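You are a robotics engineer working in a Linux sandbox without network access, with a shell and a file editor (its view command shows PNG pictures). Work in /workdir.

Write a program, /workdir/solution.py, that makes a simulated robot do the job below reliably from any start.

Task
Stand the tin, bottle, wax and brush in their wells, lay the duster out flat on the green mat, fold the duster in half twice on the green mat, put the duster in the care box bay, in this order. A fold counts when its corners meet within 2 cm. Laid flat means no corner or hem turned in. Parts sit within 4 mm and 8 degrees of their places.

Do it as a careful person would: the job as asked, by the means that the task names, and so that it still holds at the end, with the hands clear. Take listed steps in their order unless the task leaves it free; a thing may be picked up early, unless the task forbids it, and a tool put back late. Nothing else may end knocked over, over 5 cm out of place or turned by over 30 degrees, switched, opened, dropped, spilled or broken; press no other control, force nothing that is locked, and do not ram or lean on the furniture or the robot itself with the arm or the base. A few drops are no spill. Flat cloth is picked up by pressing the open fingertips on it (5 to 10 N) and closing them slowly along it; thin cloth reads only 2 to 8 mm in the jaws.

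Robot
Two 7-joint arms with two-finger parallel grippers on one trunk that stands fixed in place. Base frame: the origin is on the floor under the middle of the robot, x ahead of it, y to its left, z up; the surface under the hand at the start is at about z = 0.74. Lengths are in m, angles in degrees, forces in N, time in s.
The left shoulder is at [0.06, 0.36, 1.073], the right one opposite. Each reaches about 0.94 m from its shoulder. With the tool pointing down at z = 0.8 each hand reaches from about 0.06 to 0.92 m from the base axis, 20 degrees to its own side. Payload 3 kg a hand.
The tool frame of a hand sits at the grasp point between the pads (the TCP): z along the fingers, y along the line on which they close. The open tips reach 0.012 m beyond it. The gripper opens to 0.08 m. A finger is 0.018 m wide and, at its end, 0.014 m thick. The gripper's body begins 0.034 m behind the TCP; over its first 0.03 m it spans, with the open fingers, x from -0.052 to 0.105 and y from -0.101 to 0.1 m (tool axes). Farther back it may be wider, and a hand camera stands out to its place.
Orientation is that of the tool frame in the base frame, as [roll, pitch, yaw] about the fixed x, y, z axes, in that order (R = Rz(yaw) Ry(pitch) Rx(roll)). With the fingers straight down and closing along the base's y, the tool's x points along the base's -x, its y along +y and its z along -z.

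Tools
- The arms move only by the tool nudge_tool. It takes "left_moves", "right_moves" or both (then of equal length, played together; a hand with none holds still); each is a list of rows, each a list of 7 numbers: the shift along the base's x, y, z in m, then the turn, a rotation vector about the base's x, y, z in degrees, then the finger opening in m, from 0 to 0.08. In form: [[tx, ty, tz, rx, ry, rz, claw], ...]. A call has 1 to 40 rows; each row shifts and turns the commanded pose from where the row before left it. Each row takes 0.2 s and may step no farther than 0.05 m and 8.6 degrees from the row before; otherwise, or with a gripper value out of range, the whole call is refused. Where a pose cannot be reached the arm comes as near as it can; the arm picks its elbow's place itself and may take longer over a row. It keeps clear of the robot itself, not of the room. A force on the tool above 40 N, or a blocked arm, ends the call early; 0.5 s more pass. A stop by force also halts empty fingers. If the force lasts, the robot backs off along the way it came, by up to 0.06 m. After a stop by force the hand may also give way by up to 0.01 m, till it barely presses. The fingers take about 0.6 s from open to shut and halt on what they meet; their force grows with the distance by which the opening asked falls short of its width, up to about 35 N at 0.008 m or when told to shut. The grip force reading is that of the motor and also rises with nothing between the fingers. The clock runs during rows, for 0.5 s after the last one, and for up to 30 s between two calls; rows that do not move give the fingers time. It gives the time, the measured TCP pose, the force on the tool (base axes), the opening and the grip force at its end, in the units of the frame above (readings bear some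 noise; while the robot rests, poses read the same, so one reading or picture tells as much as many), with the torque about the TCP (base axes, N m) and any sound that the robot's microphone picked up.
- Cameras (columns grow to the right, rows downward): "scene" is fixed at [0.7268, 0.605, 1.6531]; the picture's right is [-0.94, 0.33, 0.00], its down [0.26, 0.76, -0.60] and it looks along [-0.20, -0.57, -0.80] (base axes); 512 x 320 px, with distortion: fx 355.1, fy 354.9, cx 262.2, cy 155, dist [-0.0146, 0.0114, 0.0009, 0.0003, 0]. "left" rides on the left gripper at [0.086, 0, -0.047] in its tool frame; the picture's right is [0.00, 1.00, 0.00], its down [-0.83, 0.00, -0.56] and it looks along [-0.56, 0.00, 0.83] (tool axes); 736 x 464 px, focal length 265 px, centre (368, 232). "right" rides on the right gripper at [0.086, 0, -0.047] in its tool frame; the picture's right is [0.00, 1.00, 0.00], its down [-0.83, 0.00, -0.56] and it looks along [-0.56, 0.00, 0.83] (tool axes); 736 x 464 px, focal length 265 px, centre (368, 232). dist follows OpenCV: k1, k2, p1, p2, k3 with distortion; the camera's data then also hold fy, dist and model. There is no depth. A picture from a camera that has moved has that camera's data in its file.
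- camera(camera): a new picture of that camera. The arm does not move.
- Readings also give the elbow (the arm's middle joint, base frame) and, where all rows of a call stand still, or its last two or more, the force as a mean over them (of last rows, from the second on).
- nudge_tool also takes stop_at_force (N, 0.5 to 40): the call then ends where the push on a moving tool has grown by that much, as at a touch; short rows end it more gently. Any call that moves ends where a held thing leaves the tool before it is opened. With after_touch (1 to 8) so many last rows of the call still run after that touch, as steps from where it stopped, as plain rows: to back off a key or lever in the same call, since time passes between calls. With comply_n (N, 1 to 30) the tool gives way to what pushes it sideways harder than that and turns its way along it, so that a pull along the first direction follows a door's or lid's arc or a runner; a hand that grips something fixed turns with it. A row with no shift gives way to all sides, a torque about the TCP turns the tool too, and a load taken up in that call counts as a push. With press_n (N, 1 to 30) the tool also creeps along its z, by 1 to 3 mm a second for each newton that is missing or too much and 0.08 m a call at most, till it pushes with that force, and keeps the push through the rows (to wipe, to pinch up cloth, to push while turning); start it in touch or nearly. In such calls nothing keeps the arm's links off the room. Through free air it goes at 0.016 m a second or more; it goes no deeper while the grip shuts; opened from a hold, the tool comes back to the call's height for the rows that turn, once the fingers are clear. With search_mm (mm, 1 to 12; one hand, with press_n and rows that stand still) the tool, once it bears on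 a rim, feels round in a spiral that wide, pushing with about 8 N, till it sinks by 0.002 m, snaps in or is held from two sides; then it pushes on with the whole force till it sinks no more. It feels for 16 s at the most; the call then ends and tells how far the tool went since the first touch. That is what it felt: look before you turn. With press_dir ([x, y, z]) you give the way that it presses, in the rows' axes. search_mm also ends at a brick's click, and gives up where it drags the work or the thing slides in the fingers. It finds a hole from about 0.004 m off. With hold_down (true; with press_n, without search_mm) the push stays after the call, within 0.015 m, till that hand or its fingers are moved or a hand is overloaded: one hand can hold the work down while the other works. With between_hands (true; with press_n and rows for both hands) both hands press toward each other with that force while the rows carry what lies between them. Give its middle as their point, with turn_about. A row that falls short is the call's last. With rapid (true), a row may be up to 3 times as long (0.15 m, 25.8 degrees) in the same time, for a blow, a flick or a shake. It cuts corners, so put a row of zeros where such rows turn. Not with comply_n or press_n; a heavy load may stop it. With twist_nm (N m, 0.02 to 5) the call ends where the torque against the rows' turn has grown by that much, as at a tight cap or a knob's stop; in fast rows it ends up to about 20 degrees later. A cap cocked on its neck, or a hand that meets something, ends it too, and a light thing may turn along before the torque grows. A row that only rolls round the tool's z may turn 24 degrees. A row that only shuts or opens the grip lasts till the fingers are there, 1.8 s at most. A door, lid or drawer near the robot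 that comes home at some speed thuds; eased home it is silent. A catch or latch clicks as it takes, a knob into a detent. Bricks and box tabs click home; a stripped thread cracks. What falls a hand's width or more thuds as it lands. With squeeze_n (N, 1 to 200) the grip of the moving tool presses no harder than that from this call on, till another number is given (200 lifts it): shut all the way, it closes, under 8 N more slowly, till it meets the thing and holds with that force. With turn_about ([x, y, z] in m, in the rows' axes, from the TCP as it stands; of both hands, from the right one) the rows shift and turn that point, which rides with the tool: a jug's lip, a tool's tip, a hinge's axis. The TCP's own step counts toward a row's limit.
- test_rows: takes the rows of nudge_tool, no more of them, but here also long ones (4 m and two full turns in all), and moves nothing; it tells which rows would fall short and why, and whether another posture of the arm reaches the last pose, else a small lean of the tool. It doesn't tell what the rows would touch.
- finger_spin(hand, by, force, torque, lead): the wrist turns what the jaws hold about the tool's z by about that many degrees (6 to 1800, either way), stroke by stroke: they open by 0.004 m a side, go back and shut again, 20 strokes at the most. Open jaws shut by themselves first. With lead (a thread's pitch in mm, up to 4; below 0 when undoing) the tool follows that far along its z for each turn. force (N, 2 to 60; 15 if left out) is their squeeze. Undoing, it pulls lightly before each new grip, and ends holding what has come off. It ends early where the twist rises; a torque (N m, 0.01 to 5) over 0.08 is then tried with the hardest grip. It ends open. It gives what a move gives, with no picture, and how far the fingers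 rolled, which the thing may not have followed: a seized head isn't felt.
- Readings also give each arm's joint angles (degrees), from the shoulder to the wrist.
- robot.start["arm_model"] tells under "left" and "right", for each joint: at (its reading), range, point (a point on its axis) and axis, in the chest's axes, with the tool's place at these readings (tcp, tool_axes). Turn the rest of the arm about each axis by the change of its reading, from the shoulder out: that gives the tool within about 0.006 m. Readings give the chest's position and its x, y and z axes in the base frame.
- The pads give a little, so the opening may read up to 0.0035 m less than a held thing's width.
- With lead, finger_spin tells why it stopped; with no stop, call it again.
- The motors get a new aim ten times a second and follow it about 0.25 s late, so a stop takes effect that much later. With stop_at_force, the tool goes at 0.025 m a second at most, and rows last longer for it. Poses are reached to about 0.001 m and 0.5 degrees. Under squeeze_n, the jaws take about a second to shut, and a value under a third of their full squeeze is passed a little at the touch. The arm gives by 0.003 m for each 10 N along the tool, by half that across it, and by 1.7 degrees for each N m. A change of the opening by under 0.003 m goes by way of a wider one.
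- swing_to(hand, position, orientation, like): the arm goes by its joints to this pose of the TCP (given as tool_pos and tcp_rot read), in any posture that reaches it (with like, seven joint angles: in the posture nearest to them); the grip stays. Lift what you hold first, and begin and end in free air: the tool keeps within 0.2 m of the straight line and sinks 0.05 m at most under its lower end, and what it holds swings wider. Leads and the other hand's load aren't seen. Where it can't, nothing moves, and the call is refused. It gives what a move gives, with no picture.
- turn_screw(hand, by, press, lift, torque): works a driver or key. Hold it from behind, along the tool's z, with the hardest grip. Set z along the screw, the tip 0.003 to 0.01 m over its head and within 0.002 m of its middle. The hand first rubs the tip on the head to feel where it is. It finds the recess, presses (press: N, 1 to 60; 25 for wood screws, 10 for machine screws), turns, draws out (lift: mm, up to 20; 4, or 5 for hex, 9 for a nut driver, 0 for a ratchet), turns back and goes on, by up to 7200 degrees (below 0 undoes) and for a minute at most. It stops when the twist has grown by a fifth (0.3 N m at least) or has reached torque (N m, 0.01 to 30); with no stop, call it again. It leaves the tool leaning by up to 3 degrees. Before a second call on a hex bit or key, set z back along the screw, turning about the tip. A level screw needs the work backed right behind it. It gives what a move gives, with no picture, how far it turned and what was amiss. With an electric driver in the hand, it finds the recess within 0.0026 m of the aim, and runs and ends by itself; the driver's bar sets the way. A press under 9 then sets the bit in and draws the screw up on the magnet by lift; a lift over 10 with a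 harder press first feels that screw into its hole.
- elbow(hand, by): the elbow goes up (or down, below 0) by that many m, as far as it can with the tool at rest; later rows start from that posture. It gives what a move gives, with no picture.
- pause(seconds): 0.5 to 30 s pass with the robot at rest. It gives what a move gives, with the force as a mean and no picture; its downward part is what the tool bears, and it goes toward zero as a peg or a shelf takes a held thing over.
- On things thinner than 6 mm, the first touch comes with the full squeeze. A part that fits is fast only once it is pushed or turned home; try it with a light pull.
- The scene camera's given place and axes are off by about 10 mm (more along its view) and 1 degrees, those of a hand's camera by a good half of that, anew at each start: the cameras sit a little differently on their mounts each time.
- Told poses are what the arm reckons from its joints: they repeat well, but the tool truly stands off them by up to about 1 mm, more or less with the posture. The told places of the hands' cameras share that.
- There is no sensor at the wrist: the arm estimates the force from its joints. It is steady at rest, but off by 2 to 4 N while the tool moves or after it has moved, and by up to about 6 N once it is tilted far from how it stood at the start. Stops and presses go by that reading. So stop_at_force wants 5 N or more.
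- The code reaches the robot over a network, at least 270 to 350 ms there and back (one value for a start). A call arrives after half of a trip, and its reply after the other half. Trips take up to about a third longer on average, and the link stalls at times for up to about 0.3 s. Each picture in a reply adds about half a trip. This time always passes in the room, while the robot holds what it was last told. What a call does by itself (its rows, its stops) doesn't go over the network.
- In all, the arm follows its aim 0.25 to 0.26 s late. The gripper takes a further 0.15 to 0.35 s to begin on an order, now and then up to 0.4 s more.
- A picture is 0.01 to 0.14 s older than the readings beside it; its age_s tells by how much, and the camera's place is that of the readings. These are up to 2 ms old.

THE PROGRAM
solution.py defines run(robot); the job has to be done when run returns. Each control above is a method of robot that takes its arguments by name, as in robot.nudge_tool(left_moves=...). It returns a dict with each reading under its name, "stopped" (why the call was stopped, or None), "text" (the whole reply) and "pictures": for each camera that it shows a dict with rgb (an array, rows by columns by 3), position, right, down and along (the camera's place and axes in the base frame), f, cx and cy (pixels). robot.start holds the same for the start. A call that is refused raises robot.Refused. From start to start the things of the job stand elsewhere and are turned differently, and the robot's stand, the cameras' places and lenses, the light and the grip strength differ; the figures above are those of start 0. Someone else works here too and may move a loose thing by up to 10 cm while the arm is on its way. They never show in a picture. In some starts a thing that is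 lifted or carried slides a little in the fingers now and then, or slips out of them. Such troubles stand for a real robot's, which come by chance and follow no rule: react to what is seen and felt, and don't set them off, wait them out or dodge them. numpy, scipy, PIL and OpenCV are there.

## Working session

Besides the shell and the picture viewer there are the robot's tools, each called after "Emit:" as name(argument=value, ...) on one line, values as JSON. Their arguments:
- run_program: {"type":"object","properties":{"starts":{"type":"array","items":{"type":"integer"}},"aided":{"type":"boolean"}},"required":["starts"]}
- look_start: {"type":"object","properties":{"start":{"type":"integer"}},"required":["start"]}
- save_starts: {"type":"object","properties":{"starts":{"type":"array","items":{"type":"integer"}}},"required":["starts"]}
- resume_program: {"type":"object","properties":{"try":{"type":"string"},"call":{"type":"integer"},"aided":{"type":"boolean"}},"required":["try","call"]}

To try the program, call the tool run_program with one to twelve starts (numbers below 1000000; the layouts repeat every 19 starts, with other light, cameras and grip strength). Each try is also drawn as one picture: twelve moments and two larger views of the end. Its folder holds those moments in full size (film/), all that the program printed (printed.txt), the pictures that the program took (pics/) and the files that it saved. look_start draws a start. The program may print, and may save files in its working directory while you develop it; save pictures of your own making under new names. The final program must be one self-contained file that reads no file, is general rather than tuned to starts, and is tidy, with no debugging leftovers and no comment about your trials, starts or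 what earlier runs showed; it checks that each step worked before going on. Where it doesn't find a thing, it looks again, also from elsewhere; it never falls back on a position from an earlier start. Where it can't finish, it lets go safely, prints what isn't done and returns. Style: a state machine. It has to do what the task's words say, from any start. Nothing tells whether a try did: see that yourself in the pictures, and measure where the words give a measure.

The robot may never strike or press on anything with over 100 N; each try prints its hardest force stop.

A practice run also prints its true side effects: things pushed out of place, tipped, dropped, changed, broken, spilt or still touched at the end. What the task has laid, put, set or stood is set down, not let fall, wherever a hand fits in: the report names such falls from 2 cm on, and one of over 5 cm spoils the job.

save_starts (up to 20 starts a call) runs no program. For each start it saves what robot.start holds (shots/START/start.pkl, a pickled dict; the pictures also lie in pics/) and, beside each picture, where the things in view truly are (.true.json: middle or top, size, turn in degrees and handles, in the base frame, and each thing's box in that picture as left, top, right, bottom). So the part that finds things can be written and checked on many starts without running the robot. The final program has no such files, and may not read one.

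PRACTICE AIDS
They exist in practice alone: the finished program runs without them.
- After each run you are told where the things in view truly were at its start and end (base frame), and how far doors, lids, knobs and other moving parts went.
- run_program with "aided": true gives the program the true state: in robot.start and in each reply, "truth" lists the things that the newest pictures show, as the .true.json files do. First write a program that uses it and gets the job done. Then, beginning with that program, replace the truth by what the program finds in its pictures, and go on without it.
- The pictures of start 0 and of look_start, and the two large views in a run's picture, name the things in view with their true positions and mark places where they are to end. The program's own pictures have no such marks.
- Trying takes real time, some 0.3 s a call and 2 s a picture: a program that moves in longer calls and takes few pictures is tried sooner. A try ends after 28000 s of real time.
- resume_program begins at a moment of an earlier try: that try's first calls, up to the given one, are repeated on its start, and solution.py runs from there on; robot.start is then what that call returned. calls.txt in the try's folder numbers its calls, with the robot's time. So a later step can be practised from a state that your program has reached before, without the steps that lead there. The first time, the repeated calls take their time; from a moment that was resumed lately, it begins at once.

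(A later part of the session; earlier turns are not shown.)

```bash
cd /workdir; cat src/i_job.py src/devbase.py src/f_outline.py
```

```text
# ------------------------------------------------------------------ the job

MOST_SETBACKS, MOST_LAYINGS = 40, 40


class Job:
    """The state machine: each state does one step, and gives the state that comes next."""

    def __init__(self, robot):
        self.robot, self.arms = robot, Arms(robot)
        self.bench = Bench(robot, self.arms)
        self.cloth = Cloth(self.bench)
        self.spreading, self.folding = Spreading(self.cloth), Folding(self.cloth)
        self.seating = None
        self.folds, self.stowed = 0, False
        self.setbacks = self.layings = 0

    def run(self):
        state = self.survey
        while state:
            try:
                state = state()
            except (Setback, self.robot.Refused) as trouble:
                print(f"Setback: {trouble}")
                log('SETBACK', trouble)  # DEV
                self.setbacks += 1
                if self.setbacks >= V.get('setbacks', 99): return  # DEV
                state = self.recover if self.setbacks < MOST_SETBACKS else self.give_up
                if self.setbacks > MOST_SETBACKS + 2:
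                    state = self.report

    def survey(self):
        self.bench.survey(self.setbacks)
        if V.get('skip'): self.bench.seated = set(PARTS); self.bench.parts = {}; return self.judge_duster  # DEV
        return self.choose_part

    def review(self):
        if V.get('skip'): return self.finish if self.stowed else self.judge_duster  # DEV
        self.bench.overview(self.setbacks)
        return self.choose_part

    def choose_part(self):
        for name, part in PARTS.items():
            if name not in self.bench.seated:
                if name not in self.bench.parts:
                    raise Setback(f"the {name} is not in sight")
                self.seating = Seating(self.bench, part)
                return self.pick_part
        if V.get('parts'): return self.finish  # DEV
        return self.finish if self.stowed else self.judge_duster

    def pick_part(self):
        self.seating.pick()
        return self.carry_part

    def carry_part(self):
        self.seating.carry()
        return self.seat_part

    def seat_part(self):
        self.seating.set_down()
        return self.review

    def judge_duster(self):
        """Look at the duster, and go on from how it truly lies."""
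        self.cloth.look()
        folding = self.folding
        if self.folds == 2 and folding.lies_folded(2):
            return self.stow_duster
        self.folds = min(self.folds, 1)
        if self.folds == 1 and folding.lies_folded(1):
            return self.fold_again
        self.folds = 0
        if folding.lies_folded(0) and folding.lies_on_mat() and self.cloth.can_pinch(folding.first_fold()[0]):
            return self.fold_once
        if self.layings >= V.get('layings', 99): return self.finish  # DEV
        return self.spread_duster if self.layings < MOST_LAYINGS else self.give_up

    def spread_duster(self):
        self.layings += 1
        self.spreading.step()
        return self.judge_duster

    def fold_once(self):
        log('ACT fold1')  # DEV
        self.folding.fold(*self.folding.first_fold())
        self.folds = 1
        return self.judge_duster

    def fold_again(self):
        log('ACT fold2')  # DEV
        self.folding.fold(*self.folding.second_fold())
        self.folds = 2
        return self.judge_duster

    def stow_duster(self):
        log('ACT stow')  # DEV
        self.folding.stow()
        return self.check_bay

    def check_bay(self):
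        self.cloth.look(placed(self.bench.box, BAY_MIDDLE - [0.04, 0, FLOOR_Z]))
        if not (self.folding.lies_in_bay() and self.folding.lies_folded(2)):
            self.folds = 0
            if V: return self.finish  # DEV
            raise Setback("the duster does not lie folded in the bay")
        self.stowed = True
        return self.review

    def recover(self):
        """Set down what the hands hold, and lift them clear for a new look."""
        self.free_hands()
        return self.survey if self.bench.mat is None else self.review

    def free_hands(self):
        if self.seating:
            self.seating.put_back()
        self.cloth.put_down()
        low = {h: raised(pose, 0.07) for h, pose in self.arms.aim.items() if pose.p[2] < 0.85}
        if low:
            self.arms.feel(low, step=0.02)

    def give_up(self):
        self.free_hands()
        return self.finish

    def finish(self):
        self.arms.park(*HANDS)
        return self.report

    def report(self):
        undone = [f"the {name} is not in its well" for name in PARTS if name not in self.bench.seated]
        if not self.stowed:
            undone += [f"the duster has {self.folds} of its 2 folds and is not stowed in the bay"]
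        print("Not done: " + "; ".join(undone) if undone else "The job is done.")


def run(robot):
    robot = Spy(robot); V.update(variant())  # DEV
    Job(robot).run()


import os, re, time, pickle
def log(*a):
    with open('log.txt','a') as f: f.write(' '.join(str(np.round(x,4).tolist()) if isinstance(x,(np.ndarray,float)) else str(x) for x in a)+'\n')
def start_no(): return int(re.findall(r'start(\d+)',os.getcwd())[-1])
class Spy:
    def __init__(s,robot):
        s.r=robot; s.start=robot.start; s.Refused=robot.Refused; s.n=0; s.last=robot.start; s.truth={}; s.note(robot.start); s.t0=time.time()
    def note(s,o):
        for t in o.get('truth',[]): s.truth[t['name']]=t
    def __getattr__(s,name):
        def f(**k):
            o=getattr(s.r,name)(**k); s.n+=1; s.note(o)
            if name=='camera':
                d=s.truth.get('duster')
                import glob
                fs=sorted(glob.glob('pics/*.png'))
                log(f"#{s.n} pic {os.path.basename(fs[-1]) if fs else ''}")
                if fs:
                    with open('shots.pkl','ab') as g: pickle.dump(dict(file=fs[-1],n=s.n,truth=dict(s.truth),now=[t['name'] for t in o.get('truth',[])],jaw=s.last.get(k['camera']+'_width',0.08)),g)
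            elif name=='test_rows':
                if 'short' in o['text']: log(f"#{s.n} test",o['text'][:200])
            else:
                s.last=o
                for h in HANDS:
                    if h+'_moves' in k or name!='nudge_tool':
                        log(f"#{s.n} t={o['t']} r={time.time()-s.t0:.0f} {h} {o[h+'_tool_pos']} rot {o[h+'_tcp_rot']} F {o[h+'_ft_force']} w {o[h+'_width']} q {[round(x) for x in o[h+'_joint angles']]}",{a:b for a,b in k.items() if 'moves' not in a} or '',o['stopped'] or '')
            return o
        return f

TN={'tin':'dubbin tin','bottle':'oil bottle','wax':'wax block','brush':'horsehair brush'}
def off_truth(robot,part,pose):
    t=robot.truth.get(TN[part.name])
    if pose is None or t is None: return None if pose is None else np.round(pose.p,4).tolist()
    c=placed(pose,part.middle); return 'ERR',np.round((c-t['centre'])*1e3,1).tolist()+([] if part.is_round else [round(wrap(bearing(pose.R[:,0])-t['yaw']-90,180),1)])+([] if pose.R[2,2]>0.9 else ['LYING'])
def log_cloth(robot):
    d=robot.truth.get('duster')
    if d:
        c=np.array(d['own_corners']); D=np.linalg.norm(c[:,None]-c,axis=2)*1e3
        log('   TRUE',d['lies_open'],d['own_corners'],'top',d['top_z'],'' if np.sort(D.ravel())[7]>60 else f'all {D.max():.0f}' if D.max()<100 else f'pairs {np.sort(D.ravel())[4:8:2].round()}')
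def dev_pic(robot,c): robot.camera(camera=c)
def restore(robot,A,d):
    B=Bench(robot,A); B.errors,B.casts,mat,box=pickle.load(open(f'/workdir/runs/{d}/cal.dev','rb')); B.mat,B.box=Pose(*mat),Pose(*box); return B
def pop_variant():
    L=open('/workdir/queue.txt').read().strip().split('\n'); open('/workdir/queue.txt','w').write('\n'.join(L[1:])+'\n'); log('VARIANT',L[0]); print(L[0]); return eval('dict('+L[0]+')')
def variant():
    L=eval(open('/workdir/variants.txt').read()); v={**L.get('all',{}),**L.get(start_no(),{})}; log('VARIANT',v); return v


# ------------------------------------------------------------------ the duster's outline

SQUARE = 0.298
# `arms` point from the corner along its two edges, `runs` tell how far these go on straight.
Corner = namedtuple("Corner", "p angle arms runs blunt")


def left_of(v):
    return np.cross(UP, v)


def crossing(a, u, b, v):
    """Where the level line through a along u meets the one through b along v."""
    return a + u * ((b - a) @ left_of(v)) / (u @ left_of(v))


class Outline:
    """The edge of the duster as a camera sees it on the table: points, anticlockwise."""

    GAP = 0.0015

    def __init__(self, view, middle, half=0.42, height=0.003):
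        chart = Chart(at_height(middle, TABLE_Z + height), half, 0.001)
        blue, seen = chart.draw(view, view.blueness())
        contours = cv2.findContours(np.uint8((blue > 0) & seen), cv2.RETR_EXTERNAL,
                                    cv2.CHAIN_APPROX_NONE)[0]
        contour = max(contours, key=cv2.contourArea, default=None)
        self.area = 0 if contour is None else cv2.contourArea(contour) * chart.cell ** 2
        if self.area < 0.0004:
            raise Setback("the duster is not in sight")
        pixels = contour[::-1 if cv2.contourArea(contour, True) > 0 else 1, 0]
        cut = ~ndimage.binary_erosion(seen, iterations=3)[pixels[:, 1], pixels[:, 0]]
        ring = ndimage.gaussian_filter1d(chart.place(pixels), 1.2, axis=0, mode="wrap")
        length = np.r_[0, np.cumsum(np.linalg.norm(np.diff(ring, axis=0), axis=1))]
        at = np.arange(0, length[-1], self.GAP)
        self.points = np.stack([np.interp(at, length, c) for c in ring.T], 1)
        self.true = np.interp(at, length, cut) == 0
        self.whole, self.eye = self.true.all(), view.eye.p
        moments = cv2.moments(contour)
        self.middle = chart.place(np.array([moments["m10"], moments["m01"]]) / moments["m00"])

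    def corners(self):
        """The places where the edge turns outwards by more than 50 degrees, in their order."""
        ahead, behind = (np.roll(self.points, k, 0) - self.points for k in (-14, 14))
        angles = np.degrees(np.arctan2(np.cross(ahead, behind)[:, 2], (ahead * behind).sum(1))) % 360
        angles = angles + 1e-6 * np.arange(len(angles))
        tips = (angles == ndimage.minimum_filter1d(angles, 25, mode="wrap")) & (angles < 130)
        return [self._corner(k) for k in np.nonzero(tips & self.true)[0]]

    def _corner(self, k):
        tip, lines = self.points[k], []
        for way in (1, -1):
            arm = self.points[(k + way * np.arange(5, 215)) % len(self.points)]
            for end in range(12, len(arm)):
                chord = arm[end] - arm[0]
                if abs((arm[:end] - arm[0]) @ left_of(unit(chord))).max() > 0.003 + 0.015 * norm(chord):
                    break
            start = arm[:min(40, max(12, end - 5))]
            along = np.linalg.svd(start - start.mean(0), full_matrices=False)[2][0]
            along *= np.sign(along @ (arm[11] - arm[0]))
            lines.append((start.mean(0), along, norm(arm[end] - tip)))
        (a, u, _), (b, v, _) = lines
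        angle = (bearing(v) - bearing(u)) % 360
        p = crossing(a, u, b, v) if 60 < angle < 120 else tip
        return Corner(p, angle, (u, v), (lines[0][2], lines[1][2]), norm(p - tip))

    def nearest(self, p):
        return self.points[np.argmin(np.linalg.norm(self.points - p, axis=1))]

    def outward_at(self, tip):
        """The way that the cloth points at a tip of its edge."""
        k = np.argmin(np.linalg.norm(self.points - tip, axis=1))
        return unit(self.points[k] - self.points[np.arange(k - 30, k + 31) % len(self.points)].mean(0))

    def quadrangle(self):
        """Corners of four lines that are fitted to the edge, anticlockwise from near left."""
        ring = np.c_[cv2.boxPoints(cv2.minAreaRect(np.float32(self.points[:, :2]))), self.points[:4, 2]]
        ring = ring[np.argsort([(bearing(p - ring.mean(0)) - 90) % 360 for p in ring])]
        sides = []
        for a, b in zip(ring, np.roll(ring, -1, 0)):
            along, across = unit(b - a), left_of(unit(b - a))
            s, t = (self.points - a) @ along, (self.points - a) @ across
            own = (abs(s - norm(b - a) / 2) < norm(b - a) / 2 - 0.015) & (t < 0.03)
            slope, offset = np.polyfit(s[own], t[own], 1) if own.sum() > 10 else (0, 0)
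            sides.append((a + offset * across, unit(along + slope * across)))
        return np.array([crossing(*sides[k - 1], *sides[k]) for k in range(4)])

    def shift_to(self, other, spot, shift=np.zeros(3), radius=0.045):
        """How far the edge near a spot has to move to lie on that of another outline."""
        near = self.points[np.linalg.norm((self.points - spot)[:, :2], axis=1) < radius]
        edge = other.points[other.true]
        if len(near) == 0 or len(edge) == 0:
            return shift, np.inf
        tree = cKDTree(edge)
        for _ in range(30):
            distance, nearest = tree.query(near + shift)
            weights = 1 / (1 + (distance / max(2 * np.median(distance), 0.002)) ** 2) ** 2
            shift = shift + np.average(edge[nearest] - near - shift, 0, weights)
        return at_height(shift, 0), np.median(distance)

    def correction(self, close, spot):
        """How far the edge near a spot is from where this outline has it, told by a closer one.

        An edge that stands up from the table shows in different places from the two cameras.
        """
        if norm((self.nearest(spot) - spot)[:2]) > 0.04:
            return np.zeros(3)
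        shift, misfit = self.shift_to(close, spot)
        slant, close_slant = (at_height(spot - o.eye, 0) / (o.eye - spot)[2] for o in (self, close))
        apart = close_slant - slant
        height = np.clip(shift @ apart / (apart @ apart + 0.02), 0, 0.03)
        log('correction', shift * 1000, misfit * 1000, height * 1000)  # DEV
        if misfit > 0.008 or norm(shift - height * apart) > 0.022:
            raise Setback("the duster is not where it was")
        return shift - height * close_slant


def is_square(corner, slack=12):
    return abs(corner.angle - 90) < slack and min(corner.runs) > 0.035 and corner.blunt < 0.008
```

```bash
cd /workdir; cat src/g_seat.py; cat src/d_bench.py
```

```text
# ------------------------------------------------------------------ looking round

SEEN, SEATED = 0.27, 0.15
WELL_DEPTH = INSERT_Z - FLOOR_Z
SUNK = {name: part.sunk(WELL_DEPTH) for name, part in PARTS.items()}
STANDING, LEVEL = [0.002, 0.002, 0.001, 0.2, 0.2, 0.4], [0.002, 0.002, 1e-5, 0.001, 0.001, 0.4]
ASIDE = [(0, 0, 0), (0.06, 0.08, -0.03), (0.02, -0.1, 0), (0, 0.12, 0.02), (0.08, -0.05, -0.05)]


class Bench:
    """What the cameras have told of the things on the table."""

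    def __init__(self, robot, arms):
        self.robot, self.arms = robot, arms
        self.errors = {h: np.zeros(6) for h in HANDS}
        self.casts = dict.fromkeys(HANDS)
        self.mat = self.box = None
        self.parts, self.seated = {}, set()
        self.duster = cKDTree([(0, 0)])

    def picture(self, hand):
        picture = self.robot.camera(camera=hand)["pictures"][hand]
        pickle.dump((self.errors, self.casts, self.mat and tuple(self.mat), self.box and tuple(self.box)), open('cal.dev', 'wb'))  # DEV
        return View(picture, self.arms.width(hand), self.errors[hand], self.casts[hand])

    def look(self, hand, pose):
        """A picture from an empty hand at this pose, or as near to it as the arm comes."""
        self.arms.park(OTHER[hand])
        way = self.arms.overhead(**{hand: pose})
        stopped = self.arms.feel(way[0], {**way[1], hand + "_jaw": 0.08}, way[2], still(hand))
        if stopped:
            raise Setback(stopped)
        return self.picture(hand)

    def survey(self, attempt):
        """Find the mat and the box, and by their lines how the cameras sit on the hands."""
        aside = np.array(ASIDE[attempt % len(ASIDE)])
        if attempt == 0:
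            pictures = self.robot.start["pictures"]
        else:
            self.arms.park(*HANDS)
            pictures = {c: self.robot.camera(camera=c)["pictures"][c] for c in (*HANDS, "scene")}
        views = {h: [View(pictures[h], self.arms.width(h))] for h in HANDS}
        score, mat = find_mat([View(pictures["scene"]), *views["left"], *views["right"]])
        spot = aside + (mat.p if score > 0.4 else BENCH_MIDDLE)
        for offset, *angles in (((-0.03, 0.12, 0), 90, 25, 0.36), ((-0.09, 0, 0), 180, 0, 0.4)):
            views["right"].append(self.look("right", eye_pose(spot + offset, *angles)))
        score, box = find_box(views["left"] + views["right"])
        spot = aside + (box.p if score > 0.3 else BENCH_MIDDLE + [0, 0.2, 0])
        for offset, *angles in (((-0.1, -0.08, 0), -90, 25, 0.34), ((-0.14, -0.03, 0), 180, 0, 0.38)):
            views["left"].append(self.look("left", eye_pose(spot + offset, *angles)))
        both = views["left"] + views["right"]
        (mat_score, mat), (box_score, box) = find_mat(both), find_box(both)
        if mat_score < 0.5 or box_score < 0.3:
            raise Setback("the mat or the box is not in sight")
        mat, box, errors, share = calibrate(views, mat, box)
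        log('survey', mat_score, box_score, share, mat.p, box.p, bearing(box.R[:, 0]))  # DEV
        if share < 0.55:
            raise Setback("the outlines of the mat and the box are not clear")
        self.mat, self.box, self.errors = mat, box, errors
        self.casts = {h: views[h][-1].cast for h in HANDS}
        views = {h: [view.corrected(errors[h]) for view in views[h]] for h in HANDS}
        self.note_parts(views["left"][1:] + views["right"][2:])

    def overview(self, attempt):
        """Look over the table from above, and bring the places of the things up to date."""
        spot = self.box.p + [-0.13, -0.08, 0] + ASIDE[attempt % len(ASIDE)]
        view = self.look("left", eye_pose(spot, 180, 0, 0.42))
        box, share = fit_box([view], self.box, LEVEL, (4, 2))
        log('overview', share, (box.p - self.box.p) * 1000)  # DEV
        if share < 0.4:
            self.survey(attempt + 1)
        else:
            self.move_box(level_pose(*box.p[:2], bearing(box.R[:, 0])))
            self.note_parts([view])

    def move_box(self, box):
        self.box = box
        self.parts.update({name: well_pose(box, name) for name in self.seated})

    def note_parts(self, views):
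        chart = Chart(at_height(self.mat.p, TABLE_Z + 0.015), 0.36, 0.005)
        self.duster = cKDTree(np.vstack([
            chart.points[chart.merge(views, lambda v: v.blueness()) > 0.03][:, :2], (0, 0)]))
        for name, part in PARTS.items():
            in_well = self.in_well(name, views)
            if name in self.seated and in_well > SEATED:
                continue
            pose, sure = self.parts.pop(name, None), 0
            if pose is not None and name not in self.seated:
                pose, sure = part.fit(views, pose, SLIDING, (4, 2))
            if sure < part.sure:
                pose, sure = find_part(part, views, self.box, (self.mat.p + self.box.p) / 2, 0.48)
            log('noted', name, sure, off_truth(self.robot, part, pose))  # DEV
            self.seated.discard(name)
            if in_well > max(SEATED, sure - 0.1):
                self.parts[name] = well_pose(self.box, name)
                self.seated.add(name)
            elif sure > SEEN:
                self.parts[name] = pose

    def in_well(self, name, views):
        """How sure it is that the part stands in its well."""
        well = well_pose(self.box, name)
        pose, sure = SUNK[name].fit(views, well, SLIDING / 4, (4, 2))
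        log('seated?', name, sure, (pose.p - well.p) * 1000, off_truth(self.robot, PARTS[name], well))  # DEV
        return sure if norm(pose.p - well.p) < 0.004 else 0.0


# ------------------------------------------------------------------ standing a part in its well

class Seating:
    """Takes one part to its well, or first to the bay where no single grip will do."""

    def __init__(self, bench, part):
        self.bench, self.arms, self.part = bench, bench.arms, part
        self.transfer = self.planner = self.held = None
        self.to_well = True

    def plan(self):
        bench, part, before = self.bench, self.part, self.transfer
        self.planner, pose = Planner(bench.box, bench.parts, bench.duster), bench.parts[part.name]
        for self.to_well in (True, False):
            transfers = (self.planner.to_well if self.to_well else self.planner.to_bay)(part, pose)
            if before:
                transfers.sort(key=lambda t: t.cost + (t.hand != before.hand)
                               + norm(turn_of(t.pick.R @ before.pick.R.T)) / 60)
            for transfer in transfers[:12]:
                route = self.planner.route(part, transfer, transfer.place)
                if route and (self.to_well or self.planner.to_well(part, transfer.goal)):
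                    self.arms.park(OTHER[transfer.hand])
                    way = [*self.arms.overhead(**{transfer.hand: transfer.pick}),
                           *[{transfer.hand: pose} for pose in route]]
                    if self.arms.can_follow(*way):
                        self.transfer = transfer
                        log('plan', part.name, self.to_well, transfer.hand, transfer.cost, [(unwound_yaw(transfer.hand, p)[1], norm(tilt_and_yaw(p.R)[0])) for p in (transfer.pick, transfer.place)])  # DEV
                        return
        raise Setback(f"no grip is open on the {part.name}")

    def pick(self):
        """Look at the part from just above until it stays where it is, and grip it."""
        bench, arms, part = self.bench, self.arms, self.part
        self.plan()
        for _ in range(5):
            expected, before = bench.parts[part.name], self.transfer
            view = bench.look(before.hand, raised(before.pick, 0.07))
            pose, sure = find_part(part, [view], bench.box, expected.p, 0.15)
            log('close', part.name, sure, off_truth(bench.robot, part, pose))  # DEV
            if sure < SEEN:
                raise Setback(f"the {part.name} is not where it was")
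            bench.parts[part.name] = pose
            self.plan()
            if self.transfer.hand == before.hand and norm(self.transfer.pick.p - before.pick.p) < 0.015:
                break
        hand, pick, width = self.transfer.hand, self.transfer.pick, self.transfer.width
        arms.move({hand: raised(pick, 0.06), hand + "_jaw": width + 0.014}, still(hand))
        if arms.feel({hand: pick}, step=0.01, stop_at_force=9):
            raise Setback(f"the hand met something over the {part.name}")
        arms.move({hand + "_jaw": 0}, still(hand))
        self.held = chain(inverse(self.transfer.place), self.transfer.goal)
        if not -0.006 < arms.width(hand) - width < 0.004:
            raise Setback(f"the {part.name} is not squarely in the jaws")

    def carry(self):
        hand = self.transfer.hand
        route = self.planner.route(self.part, self.transfer, self.transfer.place)
        if route is None:
            raise Setback(f"no way is open for the {self.part.name}")
        self.arms.move(*[{hand: pose} for pose in route[:-1]], still(hand), step=0.03)

    def sight(self):
        """The tool pose that stands the part at its goal, from one picture of the part and the box."""
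        bench, part, hand = self.bench, self.part, self.transfer.hand
        if self.arms.width(hand) < self.transfer.width / 2:
            raise Setback(f"the {part.name} has slipped out of the jaws")
        view, now = bench.picture(hand), self.arms.pose(hand)
        x, y, z = now.R.T
        slides = np.array([[*0.003 * x, 0, 0, 0], [*0.003 * z, 0, 0, 0], [0, 0, 0, *4 * y],
                           [*0.0007 * y, 0, 0, 0], [0, 0, 0, *0.5 * x], [0, 0, 0, *0.5 * z]])
        pose, sure = max((part.fit([view], chain(now, self.held), slides, reaches, 0.45)
                          for reaches in ((5, 3, 2), (16, 10, 5, 3, 2))), key=lambda fit: fit[1])
        for name in (*bench.seated, part.name):
            view.hide(placed(pose if name == part.name else bench.parts[name], PARTS[name].corners))
        box, share = fit_box([view], bench.box, STANDING, (8, 5, 3, 2))
        log('sight', part.name, sure, off_truth(bench.robot, part, pose), 'slid', (pose.p - chain(now, self.held).p) * 1000, turn_of(pose.R @ chain(now, self.held).R.T), 'box', share, (well_pose(box, part.name).p - well_pose(bench.box, part.name).p) * 1000)  # DEV
        if sure > SEEN:
            self.held = chain(inverse(now), pose)
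        if share < 0.35:
            raise Setback("the box is not where it was")
        goal = chain(box, chain(inverse(self.planner.box), self.transfer.goal))
        bench.move_box(level_pose(*box.p[:2], bearing(box.R[:, 0])))
        return chain(Pose(goal.p, self.transfer.goal.R), inverse(self.held))

    def set_down(self):
        arms, hand = self.arms, self.transfer.hand
        place = self.sight()
        for attempt in range(4):
            arms.move({hand: Pose(at_height(place.p, arms.aim[hand].p[2]), place.R)},
                      {hand: raised(place, WELL_DEPTH + 0.007)}, still(hand), step=0.02)
            place = self.sight()
            lowest = self.planner.release_pose(place, self.transfer.width)
            arms.move({hand: raised(place, WELL_DEPTH + 0.004)}, still(hand))
            arms.feel({hand: lowest}, step=0.003, stop_at_force=7)
            log('inserted', (arms.pose(hand).p - place.p) * 1000, (lowest.p - place.p) * 1000)  # DEV
            if self.to_well and arms.pose(hand).p[2] > place.p[2] + 0.008:
                arms.feel(still(hand), press_n=8, search_mm=5, press_dir=[0, 0, -1])
                log('searched', (arms.pose(hand).p - place.p) * 1000, arms.reading['text'][:300])  # DEV
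            if not self.to_well or arms.pose(hand).p[2] < place.p[2] + 0.008:
                break
            arms.move({hand: raised(arms.aim[hand], 0.008)})
        else:
            raise Setback(f"the {self.part.name} does not go into its well")
        self.let_go()
        self.bench.parts[self.part.name] = self.transfer.goal
        if self.to_well:
            if self.bench.in_well(self.part.name, [self.bench.picture(hand)]) < SEATED:
                raise Setback(f"the {self.part.name} does not sit in its well")
            self.bench.seated.add(self.part.name)

    def let_go(self):
        arms, hand = self.arms, self.transfer.hand
        arms.move({hand + "_jaw": max(self.transfer.width, arms.width(hand)) + RELEASE_GAP}, still(hand))
        self.held = None
        arms.move({hand: raised(arms.aim[hand], 0.03), "step": 0.01},
                  {hand: raised(arms.aim[hand], 0.07)}, still(hand))

    def put_back(self):
        """Set a part that is still in the jaws down where it was picked up."""
        if self.held is None:
            return
        arms, hand, pick = self.arms, self.transfer.hand, self.transfer.pick
        if arms.width(hand) > 0.005 and norm(arms.aim[hand].p - pick.p) > 0.01:
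            above = arms.overhead(**{hand: raised(pick, 0.025)})
            arms.feel(*above, step=0.03)
            arms.feel({hand: pick}, step=0.005, stop_at_force=7)
        self.let_go()


# ------------------------------------------------------------------ the mat and the box

MAT_HALF = 0.195
MAT_RULING = np.arange(-0.175, 0.18, 0.05)
MAT_GRID = lines(*[((g, -0.175, 0), (g, 0.175, 0)) for g in MAT_RULING],
                 *[((-0.175, g, 0), (0.175, g, 0)) for g in MAT_RULING], gap=0.0125)
MAT_BORDER = rectangle(0, 0, MAT_HALF, MAT_HALF, 0, gap=0.0125)

# The box's own x points from the bay to the wells; heights count from the table.
BOX_HALF, BOX_WALL = np.array([0.143, 0.12]), 0.006
FLOOR_Z, INSERT_Z, RIM_Z = 0.006, 0.018, 0.026
INSERT_X, WELL_X = 0.063, 0.1002
WELL_Y = {"tin": 0.0805, "bottle": 0.017, "wax": -0.034, "brush": -0.0851}
BAY_MIDDLE = np.array([-0.0375, 0.0, FLOOR_Z])
WELL_RIMS = {"tin": circle(WELL_X, WELL_Y["tin"], 0.0253, INSERT_Z, 72),
             "bottle": circle(WELL_X, WELL_Y["bottle"], 0.0163, INSERT_Z, 48),
             "wax": rectangle(WELL_X, WELL_Y["wax"], 0.0183, 0.0133, INSERT_Z, 0.002),
             "brush": rectangle(WELL_X, WELL_Y["brush"], 0.0303, 0.0133, INSERT_Z, 0.002)}
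INSERT_EDGES = joined(*WELL_RIMS.values(),
                      lines(((INSERT_X, -0.105, INSERT_Z), (INSERT_X, 0.105, INSERT_Z))))
RIM_EDGES = rectangle(0, 0, *BOX_HALF, RIM_Z, gap=0.008)
BENCH_MIDDLE = np.array([0.65, 0.0, TABLE_Z])
MOUNT_SPREAD = [0.004, 0.004, 0.008, 0.6, 0.6, 0.6]


def edges_of(view, pose, curve, cue=None):
    return Edges(view, placed(pose, curve[0]), curve[1] @ pose.R.T, cue)


def box_edges(view, box):
    return [edges_of(view, box, INSERT_EDGES, "tan"), edges_of(view, box, RIM_EDGES)]


def nudged(pose, change, pivot=(0, 0, 0)):
    """A pose shifted and turned about a point of its own, both in the base's axes."""
    R = turn(change[3:]) @ pose.R
    return Pose(placed(pose, pivot) + change[:3] - R @ pivot, R)


def match_plan(chart, layers, plan, turns):
    """Best level pose of a plan, a function from own x and y to weights for each layer."""
    reach = int(0.29 / chart.cell)
    offsets = np.mgrid[-reach:reach + 1, -reach:reach + 1].transpose(1, 2, 0) * chart.cell
    image = cv2.copyMakeBorder(cv2.merge(layers), *[reach] * 4, cv2.BORDER_CONSTANT)
    best = (0.0, None)
    for yaw in turns:
        x, y = (offsets @ turn(yaw * UP)[:2, :2]).transpose(2, 0, 1)
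        template = cv2.merge([np.float32(weights) for weights in plan(x, y)])
        _, score, _, at = cv2.minMaxLoc(cv2.matchTemplate(image, template, cv2.TM_CCORR))
        score /= np.maximum(template, 0).sum()
        if score > best[0]:
            best = (score, level_pose(*chart.place(at)[:2], yaw))
    return best


def find_mat(views):
    chart = Chart(BENCH_MIDDLE, 0.66, 0.006)

    def plan(x, y):
        edge = np.maximum(abs(x), abs(y))
        return [np.where(edge < MAT_HALF, 1, -1) * (edge < MAT_HALF + 0.03)]

    green = chart.merge(views, lambda v: np.maximum(v.likeness("mat"), v.blueness() > 0))
    return match_plan(chart, [green], plan, range(-45, 45, 3))


def find_box(views):
    chart = Chart(BENCH_MIDDLE + INSERT_Z * UP, 0.66, 0.006)

    def plan(x, y):
        edge = np.maximum(abs(x) - BOX_HALF[0], abs(y) - BOX_HALF[1])
        insert = (x > INSERT_X) & (edge < -BOX_WALL)
        around = (edge > 0) & (edge < 0.03)
        return [((edge < 0) & ~insert) - 1.0 * around, 2.0 * insert - ((edge < 0.03) & ~insert)]

    layers = [chart.merge(views, lambda v: v.likeness(name)) for name in ("walnut", "tan")]
    return match_plan(chart, layers, plan, range(-180, 180, 4))


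def calibrate(views, mat, box):
    """Fit the places of the mat, the box and each hand's camera on its mount, all together."""

    def outline(x, _):
        mat, box, edges = level_pose(*x[:3]), level_pose(*x[3:6]), []
        for hand, error in zip(HANDS, x[6:].reshape(2, 6)):
            for view in views[hand]:
                view = view.corrected(error)
                edges += [edges_of(view, mat, MAT_GRID, "ridge"),
                          edges_of(view, mat, MAT_BORDER, "mat"), *box_edges(view, box)]
        return edges

    first = [v for pose in (mat, box) for v in (*pose.p[:2], bearing(pose.R[:, 0]))] + [0] * 12
    x, share = fit_outline(outline, first, [0.01, 0.01, 2] * 2 + MOUNT_SPREAD * 2,
                           (14, 10, 6, 3, 2, 2))
    return level_pose(*x[:3]), level_pose(*x[3:6]), dict(zip(HANDS, x[6:].reshape(2, 6))), share


def fit_box(views, box, spread, reaches):
    def outline(x, _):
        return [edges for view in views for edges in box_edges(view, nudged(box, x))]

    x, share = fit_outline(outline, np.zeros(6), spread, reaches)
    return nudged(box, x), share
```

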